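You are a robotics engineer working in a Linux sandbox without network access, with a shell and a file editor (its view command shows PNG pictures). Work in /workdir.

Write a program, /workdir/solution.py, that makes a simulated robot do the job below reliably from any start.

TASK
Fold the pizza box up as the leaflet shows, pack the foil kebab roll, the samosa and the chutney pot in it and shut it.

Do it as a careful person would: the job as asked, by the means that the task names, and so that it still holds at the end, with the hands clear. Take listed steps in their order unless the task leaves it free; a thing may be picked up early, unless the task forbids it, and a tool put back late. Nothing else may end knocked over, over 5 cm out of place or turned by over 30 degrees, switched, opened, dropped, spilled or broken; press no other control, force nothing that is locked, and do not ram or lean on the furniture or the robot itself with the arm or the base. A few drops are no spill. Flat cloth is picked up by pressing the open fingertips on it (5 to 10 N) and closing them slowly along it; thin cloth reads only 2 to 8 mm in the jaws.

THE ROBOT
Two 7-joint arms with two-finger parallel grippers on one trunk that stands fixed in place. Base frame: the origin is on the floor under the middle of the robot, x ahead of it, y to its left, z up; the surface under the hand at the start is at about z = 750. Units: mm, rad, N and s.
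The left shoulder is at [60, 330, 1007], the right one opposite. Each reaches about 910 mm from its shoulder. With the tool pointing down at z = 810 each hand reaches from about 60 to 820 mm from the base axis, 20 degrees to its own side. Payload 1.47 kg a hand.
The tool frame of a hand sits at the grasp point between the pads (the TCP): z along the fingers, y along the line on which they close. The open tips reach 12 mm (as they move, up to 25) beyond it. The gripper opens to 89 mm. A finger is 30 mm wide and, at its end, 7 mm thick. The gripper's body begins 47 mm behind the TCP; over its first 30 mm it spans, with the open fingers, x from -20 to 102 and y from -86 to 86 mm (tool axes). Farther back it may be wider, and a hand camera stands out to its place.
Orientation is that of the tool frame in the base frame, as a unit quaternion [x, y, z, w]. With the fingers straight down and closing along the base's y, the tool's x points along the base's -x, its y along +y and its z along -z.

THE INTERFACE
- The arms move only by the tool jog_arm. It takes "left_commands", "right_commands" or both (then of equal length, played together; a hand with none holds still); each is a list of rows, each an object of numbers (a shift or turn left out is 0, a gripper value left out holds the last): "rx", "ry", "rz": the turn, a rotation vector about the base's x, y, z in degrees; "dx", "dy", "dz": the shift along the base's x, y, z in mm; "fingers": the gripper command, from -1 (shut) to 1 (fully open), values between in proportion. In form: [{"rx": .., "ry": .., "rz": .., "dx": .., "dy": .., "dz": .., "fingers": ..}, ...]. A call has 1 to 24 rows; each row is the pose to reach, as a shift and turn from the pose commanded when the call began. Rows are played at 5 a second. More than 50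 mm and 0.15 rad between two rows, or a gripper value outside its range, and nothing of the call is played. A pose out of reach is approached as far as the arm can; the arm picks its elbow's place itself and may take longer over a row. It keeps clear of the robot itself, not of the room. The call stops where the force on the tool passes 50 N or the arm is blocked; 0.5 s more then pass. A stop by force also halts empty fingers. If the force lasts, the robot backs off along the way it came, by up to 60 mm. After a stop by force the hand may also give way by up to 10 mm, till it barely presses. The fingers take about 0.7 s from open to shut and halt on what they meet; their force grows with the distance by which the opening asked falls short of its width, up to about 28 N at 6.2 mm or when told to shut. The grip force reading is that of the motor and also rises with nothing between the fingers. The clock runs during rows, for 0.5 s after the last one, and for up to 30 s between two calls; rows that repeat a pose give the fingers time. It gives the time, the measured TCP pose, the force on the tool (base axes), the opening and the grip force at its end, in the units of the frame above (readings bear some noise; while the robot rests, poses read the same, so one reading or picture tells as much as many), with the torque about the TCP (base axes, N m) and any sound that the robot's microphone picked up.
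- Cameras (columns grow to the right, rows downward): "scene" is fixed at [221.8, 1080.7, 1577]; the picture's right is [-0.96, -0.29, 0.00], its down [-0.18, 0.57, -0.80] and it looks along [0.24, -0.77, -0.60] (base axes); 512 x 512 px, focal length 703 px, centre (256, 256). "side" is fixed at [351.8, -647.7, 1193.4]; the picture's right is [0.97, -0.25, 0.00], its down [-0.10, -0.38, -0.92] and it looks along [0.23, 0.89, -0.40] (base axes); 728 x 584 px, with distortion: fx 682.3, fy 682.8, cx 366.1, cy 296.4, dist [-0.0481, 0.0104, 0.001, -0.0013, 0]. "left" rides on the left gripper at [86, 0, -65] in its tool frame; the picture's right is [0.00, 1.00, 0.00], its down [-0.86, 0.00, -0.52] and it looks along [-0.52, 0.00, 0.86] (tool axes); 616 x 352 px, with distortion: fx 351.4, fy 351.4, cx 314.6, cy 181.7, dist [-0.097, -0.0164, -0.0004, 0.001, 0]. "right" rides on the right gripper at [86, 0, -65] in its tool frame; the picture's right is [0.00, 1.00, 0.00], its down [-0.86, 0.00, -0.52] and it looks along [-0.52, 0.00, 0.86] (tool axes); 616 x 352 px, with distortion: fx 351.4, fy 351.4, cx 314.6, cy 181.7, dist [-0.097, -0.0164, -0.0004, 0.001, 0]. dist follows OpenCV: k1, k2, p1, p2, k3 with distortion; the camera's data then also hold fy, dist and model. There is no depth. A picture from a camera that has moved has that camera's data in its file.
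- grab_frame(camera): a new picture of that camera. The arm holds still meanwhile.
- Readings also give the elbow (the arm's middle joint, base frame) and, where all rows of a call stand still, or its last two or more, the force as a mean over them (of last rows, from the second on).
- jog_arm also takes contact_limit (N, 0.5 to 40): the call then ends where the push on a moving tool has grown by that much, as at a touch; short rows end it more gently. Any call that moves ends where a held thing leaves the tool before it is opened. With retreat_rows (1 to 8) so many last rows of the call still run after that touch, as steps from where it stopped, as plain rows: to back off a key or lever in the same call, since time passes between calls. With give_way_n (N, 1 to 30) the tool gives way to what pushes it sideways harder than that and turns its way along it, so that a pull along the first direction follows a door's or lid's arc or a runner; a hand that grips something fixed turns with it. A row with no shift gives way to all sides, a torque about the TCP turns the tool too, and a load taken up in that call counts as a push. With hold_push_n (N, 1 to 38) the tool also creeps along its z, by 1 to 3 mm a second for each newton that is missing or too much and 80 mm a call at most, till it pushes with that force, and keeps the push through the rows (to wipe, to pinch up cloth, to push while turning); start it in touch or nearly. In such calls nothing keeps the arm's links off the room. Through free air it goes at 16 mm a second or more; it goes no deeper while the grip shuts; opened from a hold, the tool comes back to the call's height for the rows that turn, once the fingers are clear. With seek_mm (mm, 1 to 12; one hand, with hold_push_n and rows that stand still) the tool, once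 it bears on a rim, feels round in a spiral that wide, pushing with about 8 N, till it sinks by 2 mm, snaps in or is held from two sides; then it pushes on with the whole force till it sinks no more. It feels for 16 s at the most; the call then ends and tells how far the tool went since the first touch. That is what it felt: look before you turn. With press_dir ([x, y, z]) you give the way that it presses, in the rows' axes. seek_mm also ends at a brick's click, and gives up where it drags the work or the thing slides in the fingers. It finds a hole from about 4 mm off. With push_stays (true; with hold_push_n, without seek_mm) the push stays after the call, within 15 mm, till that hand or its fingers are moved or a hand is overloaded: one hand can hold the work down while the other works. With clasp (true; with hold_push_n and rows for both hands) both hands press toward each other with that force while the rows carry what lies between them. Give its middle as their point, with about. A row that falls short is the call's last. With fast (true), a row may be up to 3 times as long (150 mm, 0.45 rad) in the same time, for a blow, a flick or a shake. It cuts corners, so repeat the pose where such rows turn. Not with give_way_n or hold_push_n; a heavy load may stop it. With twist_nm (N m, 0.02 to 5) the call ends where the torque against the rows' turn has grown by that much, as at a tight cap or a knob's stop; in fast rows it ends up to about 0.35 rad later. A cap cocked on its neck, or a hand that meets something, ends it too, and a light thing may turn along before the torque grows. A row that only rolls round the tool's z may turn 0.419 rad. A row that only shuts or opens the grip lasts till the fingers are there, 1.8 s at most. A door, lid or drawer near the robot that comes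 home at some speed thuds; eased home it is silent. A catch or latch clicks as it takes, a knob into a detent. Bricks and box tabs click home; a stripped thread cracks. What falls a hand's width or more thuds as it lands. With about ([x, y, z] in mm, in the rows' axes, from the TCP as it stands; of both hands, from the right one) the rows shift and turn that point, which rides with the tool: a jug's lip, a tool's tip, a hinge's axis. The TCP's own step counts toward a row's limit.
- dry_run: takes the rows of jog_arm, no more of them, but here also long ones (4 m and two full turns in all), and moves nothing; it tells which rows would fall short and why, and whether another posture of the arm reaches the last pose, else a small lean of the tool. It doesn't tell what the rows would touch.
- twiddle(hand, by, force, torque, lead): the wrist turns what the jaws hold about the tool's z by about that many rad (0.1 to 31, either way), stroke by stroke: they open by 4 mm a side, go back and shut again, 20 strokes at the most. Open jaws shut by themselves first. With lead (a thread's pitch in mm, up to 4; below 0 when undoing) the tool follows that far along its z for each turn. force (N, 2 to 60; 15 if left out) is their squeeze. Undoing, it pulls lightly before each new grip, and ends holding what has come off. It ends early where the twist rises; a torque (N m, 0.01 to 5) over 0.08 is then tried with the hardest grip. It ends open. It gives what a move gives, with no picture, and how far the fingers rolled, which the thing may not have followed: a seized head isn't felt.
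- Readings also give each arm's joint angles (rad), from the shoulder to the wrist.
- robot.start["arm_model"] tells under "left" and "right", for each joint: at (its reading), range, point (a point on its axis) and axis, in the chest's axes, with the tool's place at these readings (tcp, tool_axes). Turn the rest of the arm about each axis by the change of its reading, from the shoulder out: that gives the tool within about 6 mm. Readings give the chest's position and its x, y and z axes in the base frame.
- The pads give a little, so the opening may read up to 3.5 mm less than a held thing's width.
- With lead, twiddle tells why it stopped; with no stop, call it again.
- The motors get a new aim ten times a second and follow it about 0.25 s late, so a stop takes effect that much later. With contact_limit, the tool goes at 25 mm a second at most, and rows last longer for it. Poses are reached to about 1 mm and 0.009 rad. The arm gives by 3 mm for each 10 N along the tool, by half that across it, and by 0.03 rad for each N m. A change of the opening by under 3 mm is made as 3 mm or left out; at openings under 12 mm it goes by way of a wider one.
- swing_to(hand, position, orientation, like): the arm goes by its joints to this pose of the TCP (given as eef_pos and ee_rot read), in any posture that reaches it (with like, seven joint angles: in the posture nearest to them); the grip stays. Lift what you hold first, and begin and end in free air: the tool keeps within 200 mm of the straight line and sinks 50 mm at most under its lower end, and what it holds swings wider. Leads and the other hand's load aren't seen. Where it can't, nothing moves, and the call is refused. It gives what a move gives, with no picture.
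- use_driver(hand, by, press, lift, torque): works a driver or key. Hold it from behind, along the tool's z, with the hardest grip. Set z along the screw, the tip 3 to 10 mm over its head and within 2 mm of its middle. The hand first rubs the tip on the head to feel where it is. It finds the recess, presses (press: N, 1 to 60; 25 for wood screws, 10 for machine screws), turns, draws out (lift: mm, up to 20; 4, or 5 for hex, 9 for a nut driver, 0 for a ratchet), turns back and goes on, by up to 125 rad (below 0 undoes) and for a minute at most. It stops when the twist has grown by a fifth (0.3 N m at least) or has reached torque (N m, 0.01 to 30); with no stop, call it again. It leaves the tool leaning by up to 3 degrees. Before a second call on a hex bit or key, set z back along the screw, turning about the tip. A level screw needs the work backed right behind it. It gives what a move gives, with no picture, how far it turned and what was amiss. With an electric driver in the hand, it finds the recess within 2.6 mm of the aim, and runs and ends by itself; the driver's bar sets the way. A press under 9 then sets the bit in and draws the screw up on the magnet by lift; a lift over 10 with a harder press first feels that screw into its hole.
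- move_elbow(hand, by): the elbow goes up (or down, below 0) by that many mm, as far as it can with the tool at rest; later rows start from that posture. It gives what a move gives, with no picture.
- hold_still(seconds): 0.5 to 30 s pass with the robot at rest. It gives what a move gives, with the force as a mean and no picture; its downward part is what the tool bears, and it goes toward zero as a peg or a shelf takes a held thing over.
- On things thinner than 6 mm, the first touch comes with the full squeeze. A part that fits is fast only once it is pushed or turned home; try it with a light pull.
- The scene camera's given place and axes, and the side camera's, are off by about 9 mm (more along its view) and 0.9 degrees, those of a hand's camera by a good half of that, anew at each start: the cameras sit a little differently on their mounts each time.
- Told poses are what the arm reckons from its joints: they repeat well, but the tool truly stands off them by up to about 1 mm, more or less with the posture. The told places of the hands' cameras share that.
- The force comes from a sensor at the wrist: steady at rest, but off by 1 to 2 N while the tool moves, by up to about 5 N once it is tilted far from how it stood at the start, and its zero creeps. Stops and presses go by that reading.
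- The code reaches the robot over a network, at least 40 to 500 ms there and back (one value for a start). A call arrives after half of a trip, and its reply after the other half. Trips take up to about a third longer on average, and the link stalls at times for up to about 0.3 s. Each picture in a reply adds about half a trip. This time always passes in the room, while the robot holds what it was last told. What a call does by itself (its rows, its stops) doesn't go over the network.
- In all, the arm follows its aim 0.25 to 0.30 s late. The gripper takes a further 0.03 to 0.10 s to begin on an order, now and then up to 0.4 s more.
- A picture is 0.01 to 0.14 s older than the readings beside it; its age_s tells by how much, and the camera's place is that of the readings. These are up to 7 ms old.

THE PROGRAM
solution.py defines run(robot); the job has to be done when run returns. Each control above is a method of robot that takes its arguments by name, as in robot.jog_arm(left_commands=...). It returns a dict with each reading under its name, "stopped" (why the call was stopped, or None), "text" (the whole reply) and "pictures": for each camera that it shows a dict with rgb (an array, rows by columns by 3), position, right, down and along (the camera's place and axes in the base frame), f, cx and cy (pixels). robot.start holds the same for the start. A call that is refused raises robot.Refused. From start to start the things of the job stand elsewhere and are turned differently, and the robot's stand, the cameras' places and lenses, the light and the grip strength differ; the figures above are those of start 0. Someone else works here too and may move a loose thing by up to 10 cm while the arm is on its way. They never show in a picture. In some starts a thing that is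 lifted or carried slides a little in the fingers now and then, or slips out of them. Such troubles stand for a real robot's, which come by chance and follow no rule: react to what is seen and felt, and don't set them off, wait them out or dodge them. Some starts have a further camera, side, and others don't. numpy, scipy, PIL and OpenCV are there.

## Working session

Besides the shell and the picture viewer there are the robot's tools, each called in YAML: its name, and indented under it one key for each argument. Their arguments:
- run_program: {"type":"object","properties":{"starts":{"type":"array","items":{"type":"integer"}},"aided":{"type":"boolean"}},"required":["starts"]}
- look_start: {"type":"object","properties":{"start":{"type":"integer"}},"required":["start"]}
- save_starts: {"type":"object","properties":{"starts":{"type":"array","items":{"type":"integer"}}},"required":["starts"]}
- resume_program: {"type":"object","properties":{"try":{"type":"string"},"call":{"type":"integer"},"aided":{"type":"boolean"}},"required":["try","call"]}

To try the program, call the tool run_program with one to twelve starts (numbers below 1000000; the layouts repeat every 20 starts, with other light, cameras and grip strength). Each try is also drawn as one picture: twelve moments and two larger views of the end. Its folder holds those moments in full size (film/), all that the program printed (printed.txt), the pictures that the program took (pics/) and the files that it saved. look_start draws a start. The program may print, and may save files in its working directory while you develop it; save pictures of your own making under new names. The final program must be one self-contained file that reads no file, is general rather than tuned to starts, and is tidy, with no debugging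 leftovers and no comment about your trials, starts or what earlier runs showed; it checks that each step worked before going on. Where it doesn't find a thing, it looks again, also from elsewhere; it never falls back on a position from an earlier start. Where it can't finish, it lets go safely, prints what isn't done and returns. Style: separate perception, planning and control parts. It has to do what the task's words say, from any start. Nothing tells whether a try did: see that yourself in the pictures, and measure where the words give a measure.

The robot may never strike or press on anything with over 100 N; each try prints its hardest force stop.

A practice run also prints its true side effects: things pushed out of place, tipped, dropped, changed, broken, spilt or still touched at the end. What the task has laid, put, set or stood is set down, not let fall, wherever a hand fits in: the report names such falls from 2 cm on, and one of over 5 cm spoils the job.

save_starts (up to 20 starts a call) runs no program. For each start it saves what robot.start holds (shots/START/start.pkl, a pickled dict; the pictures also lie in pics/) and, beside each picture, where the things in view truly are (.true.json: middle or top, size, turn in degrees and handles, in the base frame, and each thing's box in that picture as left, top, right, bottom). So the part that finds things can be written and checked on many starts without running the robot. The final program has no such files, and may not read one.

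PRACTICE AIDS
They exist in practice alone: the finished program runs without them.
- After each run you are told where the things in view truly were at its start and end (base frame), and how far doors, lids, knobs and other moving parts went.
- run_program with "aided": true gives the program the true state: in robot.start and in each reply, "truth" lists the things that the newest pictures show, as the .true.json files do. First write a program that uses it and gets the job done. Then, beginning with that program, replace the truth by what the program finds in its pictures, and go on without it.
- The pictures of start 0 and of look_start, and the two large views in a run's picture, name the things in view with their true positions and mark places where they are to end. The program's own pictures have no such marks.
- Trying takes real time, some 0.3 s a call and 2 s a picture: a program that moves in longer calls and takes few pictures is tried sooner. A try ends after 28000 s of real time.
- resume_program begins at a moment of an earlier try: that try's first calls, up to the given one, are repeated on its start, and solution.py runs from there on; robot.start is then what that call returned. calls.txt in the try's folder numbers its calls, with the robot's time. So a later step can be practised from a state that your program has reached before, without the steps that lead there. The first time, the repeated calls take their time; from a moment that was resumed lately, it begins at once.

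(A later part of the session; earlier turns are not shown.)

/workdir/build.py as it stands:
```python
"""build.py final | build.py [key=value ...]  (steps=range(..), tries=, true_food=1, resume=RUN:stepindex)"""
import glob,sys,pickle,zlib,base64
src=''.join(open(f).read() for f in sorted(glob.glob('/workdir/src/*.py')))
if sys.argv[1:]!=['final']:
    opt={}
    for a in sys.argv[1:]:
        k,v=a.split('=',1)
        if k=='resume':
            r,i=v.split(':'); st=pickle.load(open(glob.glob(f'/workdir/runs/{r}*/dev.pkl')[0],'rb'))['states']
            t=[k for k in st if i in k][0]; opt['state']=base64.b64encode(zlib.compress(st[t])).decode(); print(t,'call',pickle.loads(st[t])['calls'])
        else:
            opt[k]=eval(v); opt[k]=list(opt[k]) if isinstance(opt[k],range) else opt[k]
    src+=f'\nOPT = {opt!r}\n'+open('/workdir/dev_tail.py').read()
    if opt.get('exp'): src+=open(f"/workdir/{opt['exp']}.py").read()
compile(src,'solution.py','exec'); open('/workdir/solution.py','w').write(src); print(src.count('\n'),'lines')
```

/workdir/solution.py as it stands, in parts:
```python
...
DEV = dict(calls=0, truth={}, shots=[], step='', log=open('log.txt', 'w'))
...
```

```bash
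cd /workdir
grep -n "STEP\|SETBACK" runs/113_start130/log.txt | cut -c1-110 | sed -n 8,14p; L=$(grep -n "SETBACK" runs/113_start130/log.txt | head -1 | cut -d: -f1); sed -n "$((L-24)),$((L))p" runs/113_start130/log.txt | sed 's/ls=.*l=/l=/' | cut -c1-170
```

```text
393:STEP fold the lid's flap up call 356 cpu 16
439:STEP fold the lid's left wing up call 396 cpu 17
466:SETBACK the finger slipped off the flap's end line [2197, 1854, 1488] ['logged', 'fold_flap', 'prise']
519:STEP raise the lid call 470 cpu 23
561:STEP pack the foil kebab roll call 506 cpu 25
606:STEP pack the samosa call 548 cpu 29
644:STEP pack the chutney pot call 582 cpu 33
  # 399 658.9 swin r [ 330.4 -269.8 1080.3] F[ 0.8 -0.5  0.8] g0.0/20.1 [[517.0, 3.0, 752.0] 8.0 ls=90 rs=90 lfe=90 rfe=90 lbe=85 rbe=84 fw=90 wt=94 iw=86 lf=99 rlw=46]
  # 400 663.7 swin l [329.9 240.5 944.4] F[ 1.2 -0.2  0.6] g0.0/22.4 [[517.0, 3.0, 752.0] 8.0 ls=90 rs=90 lfe=90 rfe=90 lbe=85 rbe=84 fw=90 wt=94 iw=86 lf=99 rlw=46]
  # 401 667.2 swin r [498.7 251.6 948.8] F[ 0.4 -0.3  0.1] g0.0/19.6 [[517.0, 3.0, 752.0] 8.0 ls=90 rs=90 lfe=90 rfe=90 lbe=85 rbe=84 fw=90 wt=94 iw=86 lf=99 rlw=46]
FIT 45 q=0.93 err 0.9 0.2 -0.2 rlw=50/46.4 lf=98/98.8
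  # 403 669.4 jog_ r [498.2 252.1 873.9] F[ 0.5 -0.6  0.3] g0.0/20.4 [[517.0, 3.0, 752.0] 8.0 ls=90 rs=90 lfe=90 rfe=90 lbe=85 rbe=84 fw=90 wt=94 iw=86 lf=99 rlw=46]
  # 404 672.4 jog_ r [498.3 251.6 815.9] F[0.5 0.2 0.7] g0.0/20.3 [[517.0, 3.0, 752.0] 8.0 ls=90 rs=90 lfe=90 rfe=90 lbe=85 rbe=84 fw=90 wt=94 iw=86 lf=99 rlw=46]
  # 405 675.5 jog_ r [498.5 252.2 784.1] F[ 0.2 -0.7  0.3] g0.0/20.2 [[517.0, 3.0, 752.0] 8.0 ls=90 rs=90 lfe=90 rfe=90 lbe=85 rbe=84 fw=90 wt=94 iw=86 lf=99 rlw=46]
  # 406 678.6 jog_ r [492.7 249.6 781.3] F[-0.2 -0.8  1.7] g0.0/20.1 [[515.0, 2.0, 752.0] 8.0 ls=90 rs=90 lfe=90 rfe=90 lbe=85 rbe=84 fw=90 wt=94 iw=86 lf=99 rlw=46] stop
  # 407 681.7 jog_ r [489.7 247.9 781.3] F[-0.7 -1.6  3.1] g0.0/20.1 [[514.0, 1.0, 752.0] 8.0 ls=90 rs=90 lfe=90 rfe=90 lbe=85 rbe=84 fw=90 wt=94 iw=86 lf=99 rlw=46] stop
  # 408 684.3 jog_ r [488.5 247.4 780.4] F[10.2  1.9 25.8] g0.0/22.2 [[513.0, 1.0, 752.0] 8.0 ls=90 rs=90 lfe=90 rfe=90 lbe=85 rbe=84 fw=90 wt=94 iw=86 lf=99 rlw=46]
FIT 46 q=0.96 err 1.4 0.7 0.0 rlw=50/46.4 lf=98/98.8
FOOD 46 foil kebab roll s=0.16 [285.  296.3] 60 ([787.0, 88.0, 764.0], -109.0, 0)
FOOD 46 samosa s=0.00 [397.5 296.3] 71 ([753.0, 244.0, 764.0], 109.0, 0)
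FOOD 46 chutney pot s=0.00 [282.5 181.3] 0 ([777.0, -84.0, 764.0], -47.0, 0)
  # 410 685.9 jog_ l [325.5 237.5 870.3] F[ 1.4 -0.3 -0.2] g0.0/22.4 (r F[10.4  1.7 26.3]) [[513.0, 1.0, 752.0] 8.0 ls=90 rs=90 lfe=90 rfe=90 lbe=85 rbe=84 fw=90 wt=94 iw
  # 411 688.8 jog_ l [325.7 237.2 812. ] F[ 1.6 -0.4  0.2] g0.0/23.0 (r F[10.   1.7 25.9]) [[513.0, 1.0, 752.0] 8.0 ls=90 rs=90 lfe=90 rfe=90 lbe=85 rbe=84 fw=90 wt=94 iw
  # 412 692.0 jog_ l [325.6 237.3 779.8] F[ 1.  -0.2  0.1] g0.0/22.7 (r F[ 9.9  1.3 26.2]) [[513.0, 1.0, 752.0] 8.0 ls=90 rs=90 lfe=90 rfe=90 lbe=85 rbe=84 fw=90 wt=94 iw
  # 413 693.4 jog_ l [326.4 237.9 773. ] F[ 1.3 -0.1  0.3] g0.0/22.6 (r F[ 9.7  1.5 26.1]) [[513.0, 1.0, 752.0] 8.0 ls=90 rs=90 lfe=90 rfe=90 lbe=85 rbe=84 fw=90 wt=94 iw
  # 414 695.4 jog_ l [331.4 238.7 774.8] F[-4.  -1.7  1.8] g0.0/22.0 (r F[ 9.9  1.9 26. ]) [[513.0, 1.0, 752.0] 8.0 ls=90 rs=90 lfe=90 rfe=90 lbe=85 rbe=84 fw=90 wt=94 iw
  # 415 696.5 jog_ l [332.1 238.9 774. ] F[-14.3  -5.4   2.1] g0.0/22.3 (r F[10.8  2.5 25.4]) [[513.0, 1.0, 752.0] 8.0 ls=90 rs=90 lfe=90 rfe=90 lbe=85 rbe=84 fw=90 wt=94
  # 416 697.5 jog_ l [332.3 239.  776.5] F[-17.6  -5.4  -0.1] g0.0/22.1 (r F[10.8  2.4 25.5]) [[513.0, 1.0, 752.0] 8.0 ls=90 rs=90 lfe=90 rfe=90 lbe=85 rbe=84 fw=90 wt=94
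  # 417 698.5 jog_ l [332.5 239.  776.2] F[-20.6  -4.7   1. ] g0.0/22.3 (r F[10.9  2.6 25.4]) [[513.0, 1.0, 752.0] 8.0 ls=90 rs=90 lfe=90 rfe=90 lbe=85 rbe=84 fw=90 wt=94
  # 418 699.7 jog_ l [333.5 239.  783. ] F[-20.4  -3.6  -0.1] g0.0/21.9 (r F[10.9  2.6 25.2]) [[513.0, 1.0, 752.0] 8.0 ls=90 rs=90 lfe=90 rfe=90 lbe=85 rbe=84 fw=90 wt=94
  # 419 700.9 jog_ l [347.5 237.3 798.8] F[ 4.1 -0.3  3.1] g0.0/23.2 (r F[ 9.4  1.1 26.5]) [[513.0, 1.0, 752.0] 8.0 ls=90 rs=90 lfe=90 rfe=90 lbe=85 rbe=84 fw=90 wt=94 iw
SETBACK the finger slipped off the flap's end line [2197, 1854, 1488] ['logged', 'fold_flap', 'prise']
```

```bash
cd /workdir && L=466; sed -n "$((L+14)),$((L+42))p" runs/113_start130/log.txt | grep -v "^FOOD" | sed 's/ls=.*rbe=84//; s/fw=.*lf=99//' | cut -c1-170; grep -n "^LID_WORK\|^LID_FLAPS" -A7 src/40_planning.py | head -40; grep -h "slipped off" runs/*/log.txt runs/*/printed.txt 2>/dev/null | grep -c . 
```

```text
FIT 52 q=0.95 err 0.1 0.8 0.1 rlw=48/46.4 lf=99/98.8 llw=6/4.7
  # 438 739.4 swin l [ 329.6  329.5 1079.7] F[ 1.1 -0.8  0.4] g0.0/22.6 [[513.0, 1.0, 752.0] 8.0   llw=5 rlw=46]
  # 439 741.1 swin r [ 329.8 -270.  1079.4] F[ 0.9 -0.4  0.7] g0.0/19.9 [[513.0, 1.0, 752.0] 8.0   llw=5 rlw=46]
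  # 440 746.0 swin l [324.8 237.4 943.9] F[ 1.5 -0.8  0.4] g0.0/22.3 [[513.0, 1.0, 752.0] 8.0   llw=5 rlw=46]
  # 441 748.7 swin r [492.7 250.8 947.1] F[0.5 0.1 0.5] g0.0/20.1 [[513.0, 1.0, 752.0] 8.0   llw=5 rlw=46]
FIT 53 q=0.95 err 0.3 0.1 -0.0 rlw=48/46.4 lf=98/98.8 llw=5/4.7
  # 443 750.3 jog_ r [494.  247.9 875.7] F[0.5 0.  0.6] g0.0/20.2 [[513.0, 1.0, 752.0] 8.0   llw=5 rlw=46]
  # 444 753.2 jog_ r [493.7 248.1 816.9] F[ 0.6 -0.1  0.5] g0.0/21.1 [[513.0, 1.0, 752.0] 8.0   llw=5 rlw=46]
  # 445 756.4 jog_ r [494.3 248.3 785.2] F[ 0.4 -0.3  0.9] g0.0/20.4 [[513.0, 1.0, 752.0] 8.0   llw=5 rlw=46]
  # 446 759.5 jog_ r [487.7 245.7 781.5] F[-0.6 -0.6  2.3] g0.0/19.8 [[512.0, 0.0, 752.0] 8.0   llw=5 rlw=46] stopped in row 10 (right hand): the arm was blocked; the com
  # 447 762.6 jog_ r [485.7 244.6 781.3] F[-0.8 -0.8  2.4] g0.0/20.2 [[511.0, 0.0, 752.0] 8.0   llw=5 rlw=46] stopped in row 10 (right hand): the arm was blocked; the com
  # 448 765.2 jog_ r [484.3 243.6 780.3] F[12.   3.4 24.8] g0.0/21.7 [[511.0, 0.0, 752.0] 8.0   llw=5 rlw=46]
FIT 54 q=0.95 err 0.2 0.1 0.2 rlw=48/46.3 lf=98/98.8 llw=5/4.7
  # 450 766.6 jog_ l [321.9 235.  870.6] F[ 1.4 -0.2  0. ] g0.0/22.6 (r F[11.4  3.  25.2]) [[510.0, 0.0, 752.0] 8.0   llw=5 rlw=46]
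  # 451 769.5 jog_ l [322.2 235.8 812.1] F[ 1.5 -0.7  0.4] g0.0/22.7 (r F[11.3  2.9 25.1]) [[510.0, 0.0, 752.0] 8.0   llw=5 rlw=46]
  # 452 772.7 jog_ l [322.2 235.  780.7] F[ 1.4 -0.4  0.1] g0.0/22.8 (r F[11.3  2.9 25.2]) [[510.0, 0.0, 752.0] 8.0   llw=5 rlw=46]
  # 453 774.1 jog_ l [322.  235.7 773.5] F[ 1.6 -0.4  0.2] g0.0/23.4 (r F[11.1  2.7 25.4]) [[510.0, 0.0, 752.0] 8.0   llw=5 rlw=46]
  # 454 774.9 jog_ l [321.8 235.6 771.8] F[ 1.2 -0.7  0.2] g0.0/22.7 (r F[11.   2.6 25.3]) [[510.0, 0.0, 752.0] 8.0   llw=5 rlw=46]
  # 455 776.9 jog_ l [327.5 236.5 774.2] F[-3.9 -2.7  0.8] g0.0/22.2 (r F[11.1  2.6 25.5]) [[510.0, 0.0, 752.0] 8.0   llw=4 rlw=46]
  # 456 777.9 jog_ l [327.9 236.6 773.8] F[-12.7  -6.4   1.9] g0.0/21.7 (r F[11.3  3.2 24.9]) [[510.0, 0.0, 752.0] 8.0   llw=3 rlw=46]
  # 457 778.9 jog_ l [328.8 236.2 777.1] F[-17.3  -5.4   1.1] g0.0/21.7 (r F[11.6  3.3 24.8]) [[510.0, 0.0, 752.0] 8.0   llw=7 rlw=46]
  # 458 779.9 jog_ l [328.6 236.1 776.1] F[-21.2  -4.8   2. ] g0.0/21.4 (r F[11.7  3.  24.8]) [[510.0, 0.0, 752.0] 8.0   llw=6 rlw=46]
  # 459 781.0 jog_ l [330.2 236.4 783.5] F[-20.1  -1.8   1.8] g0.0/22.4 (r F[11.6  3.4 24.7]) [[510.0, 0.0, 752.0] 8.0   llw=15 rlw=46]
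  # 460 782.2 jog_ l [334.  237.2 794.4] F[-15.7  -1.2   3.6] g0.0/21.9 (r F[11.5  3.2 24.5]) [[510.0, 0.0, 752.0] 8.0   llw=30 rlw=46]
  # 461 783.2 jog_ l [338.9 238.1 801.7] F[-11.4   0.6   4.2] g0.0/22.0 (r F[11.3  2.8 24.6]) [[510.0, 0.0, 752.0] 8.0   llw=42 rlw=46]
  # 462 784.6 jog_ l [332.2 237.  791.1] F[-5.3 -0.7  1.7] g0.0/21.9 (r F[11.3  2.7 24.9]) [[510.0, 0.0, 752.0] 8.0   llw=26 rlw=46]
75:LID_FLAPS = (Fold("right wing", 260, pin_spot("right", -15, 245), 0.28, 98, 49),
76-             Fold("flap", 0, pin_spot("right", 0, 225), 0.28, 168, 100),
77-             Fold("left wing", 260, pin_spot("right", 15, 245), 0.28, 98, 49))
78-END_PINS = {"back": pin_spot("right", 0, -30, 20), "front": pin_spot("left", 0, 20, 18)}
79-FRONT = Fold("front wall", 0, END_PINS["front"], 0.2, 90, 90)
80-FAR_PIN = pin_spot("left", 0, 60, 22)      # leaves room for wide open jaws at the front
81-FRONT_PANELS, FRONT_LENGTH = ("front wall", "wall top", "inner wall"), 111.0
82-LID_PIN = pin_spot("right", -20, 10, 8)
--
128:LID_WORK = [*(pair for fold in LID_FLAPS for pair in fold.pairs()), (LID_PIN, wing_spot(0)), (LID_PIN, wing_spot(76))]
129-CLASP_WORK = [tuple(clasp_spot(hand, *place) for hand in HANDS)
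130-              for place in ((26, 0, 140, 128, 70), SHUTTING[1][-1], (*CLASP_END, 105))]
131-
132-
133-def over(value, limit, scale):
134-    return np.maximum(0, (value - limit) / scale) ** 2
135-
18
```

```bash
cd /workdir && grep -H "Setback" runs/{07[5-9],0[89]?,1??}_start*/printed.txt 2>/dev/null | sed 's#runs/##; s#/printed.txt:Setback in the step##' | cut -c1-135 | grep -v "^\(079\|08[0-9]\)_start4[0-9] 'pack" | tail -50; ls -d runs/{07[5-9],0[89]?,1??}_start* | cut -c6-8 | sort | uniq -c | awk '$1>2{printf "%s:%s ",$2,$1}'
```

```text
078_start48 'pack the samosa': the box has been moved
078_start51 'pack the foil kebab roll': test drop
078_start51 'pack the samosa': test drop
078_start51 'pack the chutney pot': test drop
078_start51 'pack the chutney pot': the chutney pot is not in the fingers
078_start51 'pack the chutney pot': the chutney pot is not in the fingers
078_start51 'pack the chutney pot': the chutney pot is not in the fingers
078_start54 'fold the other side up': swing_to was refused: it found no way there; nothing moved
078_start54 'pack the foil kebab roll': test drop
078_start54 'pack the samosa': test drop
078_start54 'pack the samosa': stopped in row 7 (right hand): the force on the tool changed by as much as was asked; the commanded pose
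078_start54 'pack the samosa': stopped in row 7 (right hand): the force on the tool changed by as much as was asked; the commanded pose
078_start54 'pack the samosa': stopped in row 7 (right hand): the force on the tool changed by as much as was asked; the commanded pose
078_start56 'pack the foil kebab roll': the foil kebab roll is not in the fingers
078_start56 'pack the foil kebab roll': the foil kebab roll is not in the fingers
078_start56 'pack the foil kebab roll': the foil kebab roll is not in the fingers
078_start56 'pack the foil kebab roll': the foil kebab roll is not in the fingers
078_start58 'pack the foil kebab roll': test drop
078_start58 'pack the samosa': test drop
078_start58 'pack the samosa': stopped in row 12 (right hand): the force on the tool changed by as much as was asked; the commanded pos
078_start58 'pack the chutney pot': test drop
090_start44/printed.txt:    raise (Slip if "left the tool" in stopped else OutOfReach if "blocked" in stopped else Setback)(stopped)
090_start44/printed.txt:<run_path>.Setback: stopped in row 8 (right hand): the force on the tool changed by as much as was asked; the c
104_start67 'fold the lid's left wing up': the finger slipped off the flap's end
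105_start101 'pack the foil kebab roll': the foil kebab roll is not in the fingers
105_start101 'pack the samosa': the samosa is not in the fingers
105_start102 'shut the lid': the box was not made out
105_start102 'shut the lid': the box was not made out
105_start102 'shut the lid': the box was not made out
105_start102 'shut the lid': the box was not made out
105_start111 'fold the lid's right wing up': stopped in row 7 (left hand): the force on the tool changed by as much as was asked; the c
105_start111 'fold the lid's left wing up': stopped in row 4 (left hand): the force on the tool passed its limit at 50 N (the readings 
106_start102 'fold one side up': the finger slipped off the flap's end
108_start102 'shut the lid': test stop
108_start102 'shut the lid': stopped in row 4 (left hand): the force on the tool changed by as much as was asked; the commanded pose no
109_start102 'shut the lid': test stop
109_start102 'shut the lid': the lid does not stay shut
110_start40 'pack the samosa': test drop
110_start40 'pack the samosa': the samosa was lost from sight
110_start40 'pack the samosa': stopped in row 3 (left hand): the force on the tool changed by as much as was asked; the commanded pose 
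110_start40 'pack the samosa': stopped in row 4 (right hand): the force on the tool changed by as much as was asked; the commanded pose
111_start112 'pack the samosa': the samosa is not in the fingers
111_start117 'pack the foil kebab roll': the foil kebab roll is not in the fingers
111_start117 'pack the samosa': the samosa is not in the fingers
111_start118 'fold one side up': swing_to was refused: it found no way there; nothing moved
112_start128 'pack the foil kebab roll': stopped in row 8 (left hand): the force on the tool changed by as much as was asked; the comma
112_start130 'fold the lid's left wing up': the finger slipped off the flap's end
112_start130 'fold the lid's left wing up': the finger slipped off the flap's end
112_start133 'pack the samosa': stopped in row 5 (left hand): the force on the tool changed by as much as was asked; the commanded pose
113_start130 'fold the lid's left wing up': the finger slipped off the flap's end
075:12 078:8 102:12 103:6 104:12 105:12 111:12 112:12 
```

```bash
cd /workdir && python3 build.py 'steps=[10,11,12,13]' tries=4 after_drop=481 "resume=078_start43:pack the foil kebab roll" && grep -n "def lies_in" -B2 -A16 src/20_models.py
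```

```text
pack the foil kebab roll call 453
2236 lines
```

resume_program:
  try: "078_start43"
  call: 481
  aided: true

```text
start 43: the program ran to its end; ended at 1134 s after 170 calls; force stops 0; side effects: none; picture: runs/114_start43/film.png
truly, at the start (base frame, mm): pizza box middle [467.0, 147.0, 751.0], turned 5.0 degrees; foil kebab roll middle [679.0, 23.0, 764.0], turned -110.0 degrees; pizza box inside top [467.0, 149.0, 753.0], turned 5.0 degrees; samosa middle [681.0, 179.0, 764.0], turned -5.0 degrees; chutney pot middle [599.0, -90.0, 764.0], turned -178.0 degrees; pizza box back wall middle [456.0, 270.0, 751.0], turned to 0.0 degrees (shut 90.0, open 0.0); pizza box lid middle [445.0, 388.0, 751.0], turned to 0.0 degrees (shut 90.0, open 0.0); pizza box left back ear middle [338.0, 259.0, 751.0], turned to 0.0 degrees (shut 90.0, open 0.0); pizza box left lid wing middle [337.0, 381.0, 751.0], turned to 0.0 degrees (shut 90.0, open 0.0); pizza box right back ear middle [574.0, 280.0, 751.0], turned to 0.0 degrees (shut 90.0, open 0.0); pizza box right lid wing middle [552.0, 401.0, 751.0], turned to 0.0 degrees (shut 90.0, open 0.0); pizza box left side middle [349.0, 137.0, 751.0], turned to 0.0 degrees (shut 90.0, open 0.0); pizza box left front ear middle [361.0, 15.0, 751.0], turned to 0.0 degrees (shut 90.0, open 0.0); pizza box lid flap middle [435.0, 501.0, 751.0], turned to 0.0 degrees (shut 90.0, open 0.0); pizza box inner wall middle [484.0, -34.0, 751.0], turned to -0.0 degrees (shut 90.0, open 0.0); toothpick holder middle [379.0, -211.0, 764.0], turned -46.0 degrees
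truly, at the end (base frame, mm): pizza box middle [419.0, -46.0, 751.0], turned 11.0 degrees; foil kebab roll middle [452.0, -13.0, 767.0], turned -80.0 degrees; pizza box inside top [419.0, -45.0, 753.0], turned 11.0 degrees; samosa middle [377.0, -1.0, 767.0], turned -19.0 degrees; chutney pot middle [389.0, -75.0, 767.0], turned 162.0 degrees; holder cap middle [354.0, -234.0, 764.0], turned -49.0 degrees; pizza box wall top middle [437.0, -138.0, 804.0], turned to 93.5 degrees (shut 90.0, open 0.0); toothpick holder middle [379.0, -211.0, 764.0], turned -46.0 degrees; jug lid middle [582.0, -452.0, 970.0], turned 28.0 degrees; pizza box left front ear middle [375.0, -150.0, 778.0], turned to 89.6 degrees (shut 90.0, open 0.0); curry plate middle [396.0, -367.0, 764.0], turned -50.0 degrees; pizza box front wall middle [437.0, -141.0, 778.0], turned to 89.5 degrees (shut 90.0, open 0.0); pizza box inner wall middle [436.0, -134.0, 778.0], turned to 85.8 degrees (shut 90.0, open 0.0); pizza box lid flap middle [435.0, -128.0, 778.0], turned to 98.9 degrees (shut 90.0, open 0.0); pizza box left lid wing middle [333.0, -61.0, 781.0], turned to 88.0 degrees (shut 90.0, open 0.0); pizza box left side middle [329.0, -64.0, 778.0], turned to 89.6 degrees (shut 90.0, open 0.0)
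truly, parts that move: pizza box back wall turns from 90 (shut) to 0 (open) degrees: 0 at the start, -0.1 to 90.5 on the way, 90.5 at the end; pizza box lid turns from 90 (shut) to 0 (open) degrees: 0 at the start, -1.4 to 91 on the way, 91 at the end; pizza box left back ear turns from 90 (shut) to 0 (open) degrees: 0 at the start, -74.8 to 149.6 on the way, 89.5 at the end; pizza box left lid wing turns from 90 (shut) to 0 (open) degrees: 0 at the start, 0 to 94.1 on the way, 88 at the end; pizza box right back ear turns from 90 (shut) to 0 (open) degrees: 0 at the start, -76.6 to 152.2 on the way, 90 at the end; pizza box right lid wing turns from 90 (shut) to 0 (open) degrees: 0 at the start, 0 to 95.5 on the way, 88 at the end; pizza box left side turns from 90 (shut) to 0 (open) degrees: 0 at the start, 0 to 159.9 on the way, 89.6 at the end; pizza box left front ear turns from 90 (shut) to 0 (open) degrees: 0 at the start, -74.8 to 153.8 on the way, 89.6 at the end
Setback in the step 'pack the foil kebab roll': test drop
The box is packed and shut.
```

```bash
cd /workdir && python3 build.py 'steps=[10,11]' tries=4 after_drop=501 "resume=078_start45:pack the foil kebab roll" && grep -h -A14 "def lies_in" src/*.py
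```

```text
pack the foil kebab roll call 471
2236 lines
    def lies_in(self, box):
        """Whether it is inside the box, and leaves the lid's wings and flap room to enter."""
        x, y, _ = box.local(self.outline()).T
        return np.abs(x).max() < 81 and -70 < y.min() and y.max() < 92


def find_food(kind, views, low, high, cell, table=None):
    """The place between two corners that looks most like the food, with bare surroundings.

    Of several views, three have to agree for a full score. A table's clutter is left out.
    """
    margin = 76
    chart = Chart(np.subtract(low, margin), np.add(high, margin), cell)
    seen = [chart.of(view, cv2.erode(view.seen, np.ones((5, 5))), kind.look_height) for view in views]
    look = sum(kind.look(chart, view, kind.look_height) * mask for view, mask in zip(views, seen))
```

resume_program:
  try: "078_start45"
  call: 501
  aided: true

```text
start 45: the program ran to its end; ended at 1230 s after 156 calls; force stops 0; side effects: none; picture: runs/115_start45/film.png
truly, at the start (base frame, mm): pizza box middle [582.0, 154.0, 751.0], turned 32.0 degrees; foil kebab roll middle [801.0, 7.0, 764.0], turned -83.0 degrees; pizza box inside top [581.0, 155.0, 753.0], turned 32.0 degrees; samosa middle [788.0, 146.0, 764.0], turned 152.0 degrees; chutney pot middle [665.0, -122.0, 764.0], turned -65.0 degrees; toothpick holder middle [479.0, -211.0, 764.0], turned -46.0 degrees; holder cap middle [455.0, -234.0, 764.0], turned -49.0 degrees; pizza box left back ear middle [416.0, 194.0, 751.0], turned to 0.0 degrees (shut 90.0, open 0.0); pizza box left lid wing middle [359.0, 303.0, 751.0], turned to 0.0 degrees (shut 90.0, open 0.0); pizza box back wall middle [516.0, 258.0, 751.0], turned to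 0.0 degrees (shut 90.0, open 0.0); pizza box left side middle [482.0, 91.0, 751.0], turned to 0.0 degrees (shut 90.0, open 0.0); pizza box left front ear middle [547.0, -13.0, 751.0], turned to -0.0 degrees (shut 90.0, open 0.0); pizza box lid middle [452.0, 358.0, 751.0], turned to 0.0 degrees (shut 90.0, open 0.0); peach saucer middle [645.0, -245.0, 761.0], turned -90.0 degrees; curry plate middle [496.0, -367.0, 764.0], turned -50.0 degrees; pizza box right back ear middle [616.0, 321.0, 751.0], turned to 0.0 degrees (shut 90.0, open 0.0)
truly, at the end (base frame, mm): pizza box middle [502.0, 86.0, 751.0], turned 16.0 degrees; foil kebab roll middle [578.0, 90.0, 771.0], turned -74.0 degrees; pizza box inside top [501.0, 87.0, 753.0], turned 16.0 degrees; samosa middle [788.0, 146.0, 764.0], turned 152.0 degrees; chutney pot middle [665.0, -122.0, 764.0], turned -65.0 degrees; pizza box lid flap middle [418.0, 379.0, 857.0], turned to 99.6 degrees (shut 90.0, open 0.0); pizza box left lid wing middle [341.0, 278.0, 821.0], turned to 46.5 degrees (shut 90.0, open 0.0); pizza box lid middle [438.0, 308.0, 805.0], turned to -2.2 degrees (shut 90.0, open 0.0); pizza box right lid wing middle [535.0, 333.0, 821.0], turned to 49.0 degrees (shut 90.0, open 0.0); holder cap middle [455.0, -234.0, 764.0], turned -49.0 degrees; toothpick holder middle [479.0, -211.0, 764.0], turned -46.0 degrees; pizza box left back ear middle [415.0, 161.0, 778.0], turned to 84.7 degrees (shut 90.0, open 0.0); pizza box back wall middle [468.0, 202.0, 762.0], turned to 23.1 degrees (shut 90.0, open 0.0); curry plate middle [496.0, -367.0, 764.0], turned -50.0 degrees; pizza box right back ear middle [535.0, 194.0, 777.0], turned to 87.0 degrees (shut 90.0, open 0.0); jug lid middle [682.0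, -452.0, 970.0], turned 28.0 degrees
truly, parts that move: pizza box left back ear turns from 90 (shut) to 0 (open) degrees: 0 at the start, -75.8 to 151.5 on the way, 84.7 at the end; pizza box left lid wing turns from 90 (shut) to 0 (open) degrees: 0 at the start, -1.2 to 94.9 on the way, 46.5 at the end; pizza box back wall turns from 90 (shut) to 0 (open) degrees: 0 at the start, -0.2 to 75.2 on the way, 23.1 at the end; pizza box left side turns from 90 (shut) to 0 (open) degrees: 0 at the start, 0 to 160.2 on the way, 89.8 at the end; pizza box left front ear turns from 90 (shut) to 0 (open) degrees: -0 at the start, -75.8 to 151.8 on the way, 89.6 at the end; pizza box lid turns from 90 (shut) to 0 (open) degrees: 0 at the start, -2.2 to 1.5 on the way, -2.2 at the end; pizza box right back ear turns from 90 (shut) to 0 (open) degrees: 0 at the start, -76.4 to 152.7 on the way, 87 at the end; pizza box wall top turns from 90 (shut) to 0 (open) degrees: -0 at the start, -0 to 98.1 on the way, 93.2 at the end
Setback in the step 'pack the foil kebab roll': test drop
Setback in the step 'pack the foil kebab roll': stopped in row 5 (left hand): the force on the tool changed by as much as was asked; the commanded pose now lies on the row's line, as far along as the tool got
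Setback in the step 'pack the foil kebab roll': stopped in row 13 (right hand): the force on the tool changed by as much as was asked; the commanded pose now lies on the row's line, as far along as the tool got
Setback in the step 'pack the foil kebab roll': stopped in row 5 (right hand): the force on the tool changed by as much as was asked; the commanded pose now lies on the row's line, as far along as the tool got
Not done: pack the foil kebab roll; pack the samosa
```

```bash
cd /workdir && python3 build.py 'steps=[11,12]' tries=4 after_drop=587 "resume=078_start48:pack the samosa"
```

```text
pack the samosa call 572
2236 lines
```

resume_program:
  try: "078_start48"
  call: 587
  aided: true

```text
start 48: the program ran to its end; ended at 1472 s after 294 calls; force stops 0; side effects: none; picture: runs/116_start48/film.png
truly, at the start (base frame, mm): pizza box middle [491.0, -8.0, 751.0], turned -5.0 degrees; foil kebab roll middle [718.0, 53.0, 764.0], turned -102.0 degrees; pizza box inside top [492.0, -6.0, 753.0], turned -5.0 degrees; samosa middle [730.0, 182.0, 764.0], turned -40.0 degrees; chutney pot middle [715.0, -194.0, 764.0], turned 100.0 degrees; pizza box left back ear middle [384.0, 124.0, 751.0], turned to 0.0 degrees (shut 90.0, open 0.0); pizza box left lid wing middle [405.0, 245.0, 751.0], turned to 0.0 degrees (shut 90.0, open 0.0); pizza box back wall middle [502.0, 115.0, 751.0], turned to 0.0 degrees (shut 90.0, open 0.0); pizza box lid middle [512.0, 232.0, 751.0], turned to 0.0 degrees (shut 90.0, open 0.0); toothpick holder middle [429.0, -261.0, 764.0], turned -46.0 degrees; holder cap middle [404.0, -284.0, 764.0], turned -49.0 degrees; pizza box inner wall middle [476.0, -190.0, 751.0], turned to -0.0 degrees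 (shut 90.0, open 0.0); pizza box wall top middle [478.0, -161.0, 751.0], turned to -0.0 degrees (shut 90.0, open 0.0); pizza box front wall middle [481.0, -131.0, 751.0], turned to -0.0 degrees (shut 90.0, open 0.0); pizza box left front ear middle [363.0, -120.0, 751.0], turned to -0.0 degrees (shut 90.0, open 0.0); pizza box left side middle [374.0, 2.0, 751.0], turned to 0.0 degrees (shut 90.0, open 0.0)
truly, at the end (base frame, mm): pizza box middle [487.0, 23.0, 751.0], turned 20.0 degrees; foil kebab roll middle [516.0, 54.0, 767.0], turned -71.0 degrees; pizza box inside top [486.0, 25.0, 753.0], turned 20.0 degrees; samosa middle [407.0, 37.0, 771.0], turned -76.0 degrees; chutney pot middle [715.0, -194.0, 764.0], turned 100.0 degrees; pizza box lid flap middle [381.0, 306.0, 864.0], turned to 98.4 degrees (shut 90.0, open 0.0); pizza box left lid wing middle [312.0, 200.0, 824.0], turned to 46.0 degrees (shut 90.0, open 0.0); pizza box lid middle [407.0, 238.0, 809.0], turned to -1.6 degrees (shut 90.0, open 0.0); pizza box right lid wing middle [502.0, 270.0, 825.0], turned to 50.1 degrees (shut 90.0, open 0.0); holder cap middle [404.0, -284.0, 764.0], turned -49.0 degrees; toothpick holder middle [429.0, -261.0, 764.0], turned -46.0 degrees; curry plate middle [446.0, -417.0, 764.0], turned -50.0 degrees; pizza box left front ear middle [461.0, -86.0, 778.0], turned to 89.6 degrees (shut 90.0, open 0.0); pizza box back wall middle [444.0, 136.0, 763.0], turned to 24.5 degrees (shut 90.0, open 0.0); pizza box left back ear middle [395.0, 91.0, 778.0], turned to 85.7 degrees (shut 90.0, open 0.0); pizza box wall top middle [519.0, -65.0, 804.0], turned to 93.4 degrees (shut 90.0, open 0.0)
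truly, parts that move: pizza box left back ear turns from 90 (shut) to 0 (open) degrees: 0 at the start, -75 to 152.1 on the way, 85.7 at the end; pizza box left lid wing turns from 90 (shut) to 0 (open) degrees: 0 at the start, 0 to 93.9 on the way, 46 at the end; pizza box back wall turns from 90 (shut) to 0 (open) degrees: 0 at the start, -0.2 to 74.1 on the way, 24.5 at the end; pizza box lid turns from 90 (shut) to 0 (open) degrees: 0 at the start, -1.6 to 4.6 on the way, -1.6 at the end; pizza box inner wall turns from 90 (shut) to 0 (open) degrees: -0 at the start, -0 to 110.2 on the way, 85.8 at the end; pizza box wall top turns from 90 (shut) to 0 (open) degrees: -0 at the start, -0 to 98 on the way, 93.4 at the end; pizza box front wall turns from 90 (shut) to 0 (open) degrees: -0 at the start, -0.1 to 90.6 on the way, 89.5 at the end; pizza box left front ear turns from 90 (shut) to 0 (open) degrees: -0 at the start, -75.1 to 154 on the way, 89.6 at the end
Setback in the step 'pack the samosa': test drop
Setback in the step 'pack the samosa': the box has been moved
Setback in the step 'pack the samosa': the box has been moved
Setback in the step 'pack the samosa': the box was not made out
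Not done: pack the samosa; pack the chutney pot
```

```bash
cd /workdir && python3 build.py 'steps=[12,13]' tries=4 after_drop=657 "resume=078_start51:pack the chutney pot"
```

```text
pack the chutney pot call 644
2236 lines
```

resume_program:
  try: "078_start51"
  call: 657
  aided: true

```text
start 51: the program ran to its end; ended at 1534 s after 124 calls; force stops 0; side effects: chai saucer was pushed out of place; pick holder was pushed out of place; chutney pot was dropped, not set down; chutney pot was let fall 7 cm into its place; picture: runs/117_start51/film.png
truly, at the start (base frame, mm): pizza box middle [419.0, 198.0, 751.0], turned 11.0 degrees; foil kebab roll middle [636.0, 44.0, 764.0], turned 90.0 degrees; pizza box inside top [419.0, 200.0, 753.0], turned 11.0 degrees; samosa middle [635.0, 178.0, 764.0], turned -11.0 degrees; chutney pot middle [596.0, -63.0, 764.0], turned -40.0 degrees; pizza box inner wall middle [456.0, 19.0, 751.0], turned to -0.0 degrees (shut 90.0, open 0.0); pizza box wall top middle [450.0, 48.0, 751.0], turned to -0.0 degrees (shut 90.0, open 0.0); pizza box front wall middle [444.0, 77.0, 751.0], turned to -0.0 degrees (shut 90.0, open 0.0); peach saucer middle [495.0, -195.0, 761.0], turned -90.0 degrees; pizza box back wall middle [395.0, 319.0, 751.0], turned to 0.0 degrees (shut 90.0, open 0.0); pizza box left front ear middle [328.0, 55.0, 751.0], turned to -0.0 degrees (shut 90.0, open 0.0); toothpick holder middle [329.0, -161.0, 764.0], turned -46.0 degrees; pizza box right front ear middle [559.0, 101.0, 751.0], turned to -0.0 degrees (shut 90.0, open 0.0); pizza box lid middle [372.0, 435.0, 751.0], turned to 0.0 degrees (shut 90.0, open 0.0); pizza box left back ear middle [279.0, 295.0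, 751.0], turned to 0.0 degrees (shut 90.0, open 0.0); pizza box right back ear middle [511.0, 342.0, 751.0], turned to 0.0 degrees (shut 90.0, open 0.0)
truly, at the end (base frame, mm): pizza box middle [399.0, -41.0, 751.0], turned 4.0 degrees; foil kebab roll middle [435.0, -17.0, 767.0], turned 94.0 degrees; pizza box inside top [399.0, -40.0, 753.0], turned 4.0 degrees; samosa middle [363.0, -3.0, 767.0], turned -147.0 degrees; chutney pot middle [474.0, -98.0, 775.0], turned -102.0 degrees; pizza box lid flap middle [376.0, 258.0, 865.0], turned to 99.8 degrees (shut 90.0, open 0.0); jug lid middle [534.0, -408.0, 970.0], turned 26.0 degrees; pizza box left lid wing middle [281.0, 176.0, 826.0], turned to 47.7 degrees (shut 90.0, open 0.0); pizza box lid middle [381.0, 187.0, 810.0], turned to -1.5 degrees (shut 90.0, open 0.0); pizza box wall top middle [406.0, -135.0, 804.0], turned to 93.2 degrees (shut 90.0, open 0.0); toothpick holder middle [303.0, -197.0, 764.0], turned 100.0 degrees; curry plate middle [343.0, -336.0, 764.0], turned -54.0 degrees; pizza box right lid wing middle [481.0, 191.0, 827.0], turned to 50.3 degrees (shut 90.0, open 0.0); holder cap middle [270.0, -203.0, 764.0], turned 100.0 degrees; pizza box left front ear middle [344.0, -139.0, 778.0], turned to 89.6 degrees (shut 90.0, open 0.0); water jug middle [512.0, -420.0, 859.0], turned 26.0 degrees
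truly, parts that move: pizza box inner wall turns from 90 (shut) to 0 (open) degrees: -0 at the start, -0 to 109.4 on the way, 86 at the end; pizza box wall top turns from 90 (shut) to 0 (open) degrees: -0 at the start, -0 to 98.1 on the way, 93.2 at the end; pizza box front wall turns from 90 (shut) to 0 (open) degrees: -0 at the start, -0.1 to 90.6 on the way, 89.5 at the end; pizza box back wall turns from 90 (shut) to 0 (open) degrees: 0 at the start, -0.1 to 74.1 on the way, 25 at the end; pizza box left front ear turns from 90 (shut) to 0 (open) degrees: -0 at the start, -74.7 to 154.7 on the way, 89.6 at the end; pizza box right front ear turns from 90 (shut) to 0 (open) degrees: -0 at the start, -76 to 152 on the way, 89.6 at the end; pizza box lid turns from 90 (shut) to 0 (open) degrees: 0 at the start, -1.5 to 2.6 on the way, -1.5 at the end; pizza box left back ear turns from 90 (shut) to 0 (open) degrees: 0 at the start, -74.7 to 153.4 on the way, 86.7 at the end
Setback in the step 'pack the chutney pot': test drop
Setback in the step 'pack the chutney pot': the chutney pot is not in the fingers
Setback in the step 'pack the chutney pot': the chutney pot is not in the fingers
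Setback in the step 'pack the chutney pot': the chutney pot is not in the fingers
Not done: pack the chutney pot; shut the lid
```

```bash
cd /workdir && python3 build.py 'steps=[11,12]' tries=4 after_drop=585 "resume=078_start54:pack the samosa"
```

```text
pack the samosa call 571
2236 lines
```

resume_program:
  try: "078_start54"
  call: 585
  aided: true

```text
start 54: the program ran to its end; ended at 1468 s after 160 calls; force stops 1, the hardest at 50 N; side effects: samosa was let fall 4 cm into its place; picture: runs/118_start54/film.png
truly, at the start (base frame, mm): pizza box middle [439.0, -134.0, 751.0], turned 19.0 degrees; foil kebab roll middle [678.0, -57.0, 764.0], turned -90.0 degrees; pizza box inside top [438.0, -133.0, 753.0], turned 19.0 degrees; samosa middle [635.0, 132.0, 764.0], turned 44.0 degrees; chutney pot middle [671.0, -293.0, 764.0], turned 99.0 degrees; pizza box right lid wing middle [461.0, 132.0, 751.0], turned to 0.0 degrees (shut 90.0, open 0.0); pizza box lid middle [360.0, 94.0, 751.0], turned to 0.0 degrees (shut 90.0, open 0.0); pizza box right back ear middle [511.0, 20.0, 751.0], turned to 0.0 degrees (shut 90.0, open 0.0); pizza box back wall middle [399.0, -18.0, 751.0], turned to -0.0 degrees (shut 90.0, open 0.0); pizza box lid flap middle [323.0, 201.0, 751.0], turned to 0.0 degrees (shut 90.0, open 0.0); pizza box left lid wing middle [257.0, 62.0, 751.0], turned to 0.0 degrees (shut 90.0, open 0.0); pizza box left front ear middle [367.0, -288.0, 751.0], turned to -0.0 degrees (shut 90.0, open 0.0); toothpick holder middle [379.0, -361.0, 764.0], turned -46.0 degrees; pizza box front wall middle [479.0, -251.0, 751.0], turned to -0.0 degrees (shut 90.0, open 0.0); pizza box left side middle [327.0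, -173.0, 751.0], turned to 0.0 degrees (shut 90.0, open 0.0); holder cap middle [354.0, -384.0, 764.0], turned -49.0 degrees
truly, at the end (base frame, mm): pizza box middle [416.0, -41.0, 751.0], turned 10.0 degrees; foil kebab roll middle [450.0, -14.0, 767.0], turned -80.0 degrees; pizza box inside top [416.0, -39.0, 753.0], turned 10.0 degrees; samosa middle [448.0, 28.0, 795.0], turned -174.0 degrees; chutney pot middle [671.0, -293.0, 764.0], turned 99.0 degrees; pizza box lid flap middle [365.0, 258.0, 860.0], turned to 99.9 degrees (shut 90.0, open 0.0); pizza box left lid wing middle [278.0, 166.0, 822.0], turned to 46.3 degrees (shut 90.0, open 0.0); pizza box lid middle [377.0, 186.0, 807.0], turned to -1.4 degrees (shut 90.0, open 0.0); pizza box right lid wing middle [477.0, 200.0, 823.0], turned to 49.1 degrees (shut 90.0, open 0.0); pizza box wall top middle [432.0, -133.0, 804.0], turned to 93.7 degrees (shut 90.0, open 0.0); pizza box left front ear middle [371.0, -144.0, 778.0], turned to 89.6 degrees (shut 90.0, open 0.0); toothpick holder middle [379.0, -361.0, 764.0], turned -46.0 degrees; holder cap middle [354.0, -384.0, 764.0], turned -49.0 degrees; pizza box front wall middle [433.0, -136.0, 778.0], turned to 89.5 degrees (shut 90.0, open 0.0); pizza box inner wall middle [431.0, -129.0, 778.0], turned to 85.5 degrees (shut 90.0, open 0.0); pizza box left side middle [326.0, -57.0, 778.0], turned to 90.0 degrees (shut 90.0, open 0.0)
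truly, parts that move: pizza box right lid wing turns from 90 (shut) to 0 (open) degrees: 0 at the start, 0 to 98.9 on the way, 49.1 at the end; pizza box lid turns from 90 (shut) to 0 (open) degrees: 0 at the start, -1.4 to 7 on the way, -1.4 at the end; pizza box right back ear turns from 90 (shut) to 0 (open) degrees: 0 at the start, -76.3 to 150.8 on the way, 84.4 at the end; pizza box back wall turns from 90 (shut) to 0 (open) degrees: -0 at the start, -0.3 to 69.2 on the way, 23.4 at the end; pizza box lid flap turns from 90 (shut) to 0 (open) degrees: 0 at the start, 0 to 170.5 on the way, 99.9 at the end; pizza box left lid wing turns from 90 (shut) to 0 (open) degrees: 0 at the start, 0 to 93 on the way, 46.3 at the end; pizza box left front ear turns from 90 (shut) to 0 (open) degrees: -0 at the start, -73.7 to 151.4 on the way, 89.6 at the end; pizza box front wall turns from 90 (shut) to 0 (open) degrees: -0 at the start, -0.1 to 90.5 on the way, 89.5 at the end
Setback in the step 'pack the samosa': test drop
Setback in the step 'pack the samosa': stopped in row 7 (right hand): the force on the tool changed by as much as was asked; the commanded pose now lies on the row's line, as far along as the tool got
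Setback in the step 'pack the samosa': stopped in row 4 (left hand): the force on the tool changed by as much as was asked; the commanded pose now lies on the row's line, as far along as the tool got
Setback in the step 'pack the samosa': stopped in row 8 (right hand): the force on the tool changed by as much as was asked; the commanded pose now lies on the row's line, as far along as the tool got
Not done: pack the samosa; pack the chutney pot
```

```bash
cd /workdir
f() { grep -v "^FIT" runs/$1/log.txt | sed 's/ ls=[^]]*\]/]/; s/; the commanded.*//; s/the force on the tool changed by as much as was asked/TOUCH/' | grep -v " swin .* 1[01][0-9][0-9]\.[0-9 ]*\]" | cut -c1-150; }; f 115_start45 | grep -B4 "SETBACK" | grep -v "^--" | cut -c1-140| tail -16; f 115_start45 | grep "^FOOD.*roll"
```

```text
SETBACK test drop line [2197, 2211] ['logged', 'failing']
  # 570 1052.6 jog_ l [561.   45.9 860.8] F[-1.5  0.3 -0.4] g31.2/1.2 [[490.0, 45.0, 793.0] 13.0]
  # 571 1053.9 jog_ l [532.1  58.7 863. ] F[-1.2 -0.1 -0.5] g31.2/1.4 [[462.0, 57.0, 794.0] 12.0]
  # 573 1057.0 jog_ l [598.4  29.9 859.1] F[-1.2 -0.1 -0.6] g31.2/1.5 [[526.0, 28.0, 793.0] 13.0]
  # 574 1060.5 jog_ l [597.7  30.3 801.5] F[-1.5  0.7  0.6] g32.0/2.9 [[516.0, 44.0, 751.0] 14.0] stopped in row 5 (left hand): TOUCH
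SETBACK stopped in row 5 (left hand): TOUCH
FOOD 24 foil kebab roll s=0.32 [620.5 115.5] 112 ([611.0, 112.0, 771.0], -70.0, 90)
  # 611 1135.8 jog_ r [616.4 117.4 910.9] F[ 0.3 -0.5  0.4] g0.0/22.6 [[534.0, 102.0, 751.0] 20.0]
  # 612 1138.9 jog_ r [616.3 117.5 852. ] F[0.  0.  0.3] g0.0/22.9 [[534.0, 102.0, 751.0] 20.0]
  # 613 1142.5 jog_ r [617.2 118.  828.4] F[0.5 0.5 1.8] g0.0/22.5 [[535.0, 102.0, 751.0] 20.0] stopped in row 13 (right hand): TOUCH
SETBACK stopped in row 13 (right hand): TOUCH
  # 651 1219.5 jog_ r [556.1  87.3 836.2] F[0.4 0.1 0.8] g58.4/0.1 [[503.0, 86.0, 751.0] 17.0]
FOOD 36 foil kebab roll s=0.31 [575.   85.5] 104 ([580.0, 91.0, 771.0], -74.0, 90)
  # 653 1221.7 jog_ r [563.7  75.3 837.1] F[ 0.7 -0.5  0.7] g58.4/0.0 [[503.0, 86.0, 751.0] 17.0]
  # 654 1223.6 jog_ r [567.3  77.5 817.6] F[ 0.4 -0.1  0.7] g58.4/0.2 [[502.0, 86.0, 751.0] 16.0] stopped in row 5 (right hand): TOUCH
SETBACK stopped in row 5 (right hand): TOUCH
FOOD 5 foil kebab roll s=0.30 [609.  94.] 105 ([607.0, 97.0, 771.0], -68.0, 90)
FOOD 8 foil kebab roll s=0.24 [567.   1.] 97 ([574.0, 15.0, 771.0], -76.0, 90)
FOOD 9 foil kebab roll s=0.28 [568.5   8.5] 104 ([574.0, 15.0, 771.0], -76.0, 90)
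FOOD 10 foil kebab roll s=0.31 [592.5  32.8] 104 ([598.0, 41.0, 771.0], -75.0, 90)
FOOD 11 foil kebab roll s=0.29 [592.5  32.8] 106 ([598.0, 41.0, 771.0], -75.0, 90)
FOOD 12 foil kebab roll s=0.39 [599.5  26.3] 104 ([598.0, 41.0, 771.0], -75.0, 90)
FOOD 13 foil kebab roll s=0.39 [603.5  27.3] 104 ([598.0, 41.0, 771.0], -75.0, 90)
FOOD 20 foil kebab roll s=0.29 [589.   46.5] 98 ([593.0, 47.0, 771.0], -76.0, 90)
FOOD 23 foil kebab roll s=0.21 [625.  106.5] 110 ([611.0, 112.0, 771.0], -70.0, 90)
FOOD 24 foil kebab roll s=0.32 [620.5 115.5] 112 ([611.0, 112.0, 771.0], -70.0, 90)
FOOD 30 foil kebab roll s=0.29 [619.  111.5] 112 ([611.0, 113.0, 771.0], -70.0, 90)
FOOD 33 foil kebab roll s=0.20 [572.5  80. ] 104 ([580.0, 91.0, 771.0], -74.0, 90)
FOOD 34 foil kebab roll s=0.32 [590.5  87.5] 108 ([580.0, 91.0, 771.0], -74.0, 90)
FOOD 35 foil kebab roll s=0.28 [571.   87.5] 106 ([580.0, 91.0, 771.0], -74.0, 90)
FOOD 36 foil kebab roll s=0.31 [575.   85.5] 104 ([580.0, 91.0, 771.0], -74.0, 90)
```

```bash
cd /workdir && f() { grep -v "^FIT" runs/$1/log.txt | sed 's/ ls=[^]]*\]/]/; s/; the commanded.*//; s/the force on the tool changed by as much as was asked/TOUCH/' | grep -v " swin .* 1[01][0-9][0-9]\.[0-9 ]*\]" | cut -c1-150; }; f 117_start51 | grep "^FOOD.*pot\|SETBACK" | cut -c1-100; f 117_start51 | grep -o "^  # [0-9]*\|\[\[.*\]" | paste - - | uniq -f2 | head -14
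```

```text
SETBACK test drop line [2197, 2211] ['logged', 'failing']
FOOD 5 chutney pot s=0.57 [484. -96.] 0 ([486.0, -97.0, 775.0], -107.0, 75)
FOOD 6 chutney pot s=0.82 [485.5 -99. ] 0 ([486.0, -97.0, 775.0], -107.0, 75)
FOOD 7 chutney pot s=0.82 [ 481. -100.] 0 ([482.0, -96.0, 775.0], -106.0, 75)
FOOD 8 chutney pot s=0.83 [ 481. -100.] 0 ([482.0, -96.0, 775.0], -106.0, 75)
FOOD 9 chutney pot s=0.78 [ 483.5 -102. ] 0 ([482.0, -96.0, 775.0], -106.0, 75)
SETBACK the chutney pot is not in the fingers line [2197, 2212, 1980, 2017, 1659, 1651] ['logged', '
FOOD 15 chutney pot s=0.58 [476.5 -93.5] 0 ([481.0, -96.0, 775.0], -105.0, 75)
FOOD 16 chutney pot s=0.82 [479.5 -98. ] 0 ([481.0, -96.0, 775.0], -105.0, 75)
FOOD 17 chutney pot s=0.79 [482.  -98.5] 0 ([481.0, -96.0, 775.0], -105.0, 75)
SETBACK the chutney pot is not in the fingers line [2197, 2212, 1980, 2017, 1661, 1668, 1651] ['logg
FOOD 23 chutney pot s=0.60 [474. -96.] 0 ([478.0, -97.0, 775.0], -105.0, 75)
FOOD 24 chutney pot s=0.80 [477.  -97.5] 0 ([478.0, -97.0, 775.0], -105.0, 75)
FOOD 25 chutney pot s=0.82 [477. -94.] 0 ([478.0, -94.0, 775.0], -95.0, 75)
FOOD 26 chutney pot s=0.81 [477.  -95.5] 0 ([478.0, -94.0, 775.0], -95.0, 75)
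FOOD 27 chutney pot s=0.79 [478. -96.] 0 ([478.0, -94.0, 775.0], -95.0, 75)
SETBACK the chutney pot is not in the fingers line [2197, 2212, 1980, 2017, 1661, 1668, 1651] ['logg
  # 658	[[408.0, -44.0, 751.0] 8.0]
  # 699	[[408.0, -43.0, 751.0] 8.0]
  # 700	[[405.0, -43.0, 751.0] 7.0]
  # 725	[[403.0, -42.0, 751.0] 6.0]
  # 726	[[402.0, -42.0, 751.0] 6.0]
  # 777	[[399.0, -41.0, 751.0] 5.0]
  # 778	[[399.0, -41.0, 751.0] 4.0]
[[399.0, -41.0, 751.0] 4.0]	  # 779
[[399.0, -41.0, 751.0] 4.0]	  # 780
[[399.0, -41.0, 751.0] 4.0]	
```

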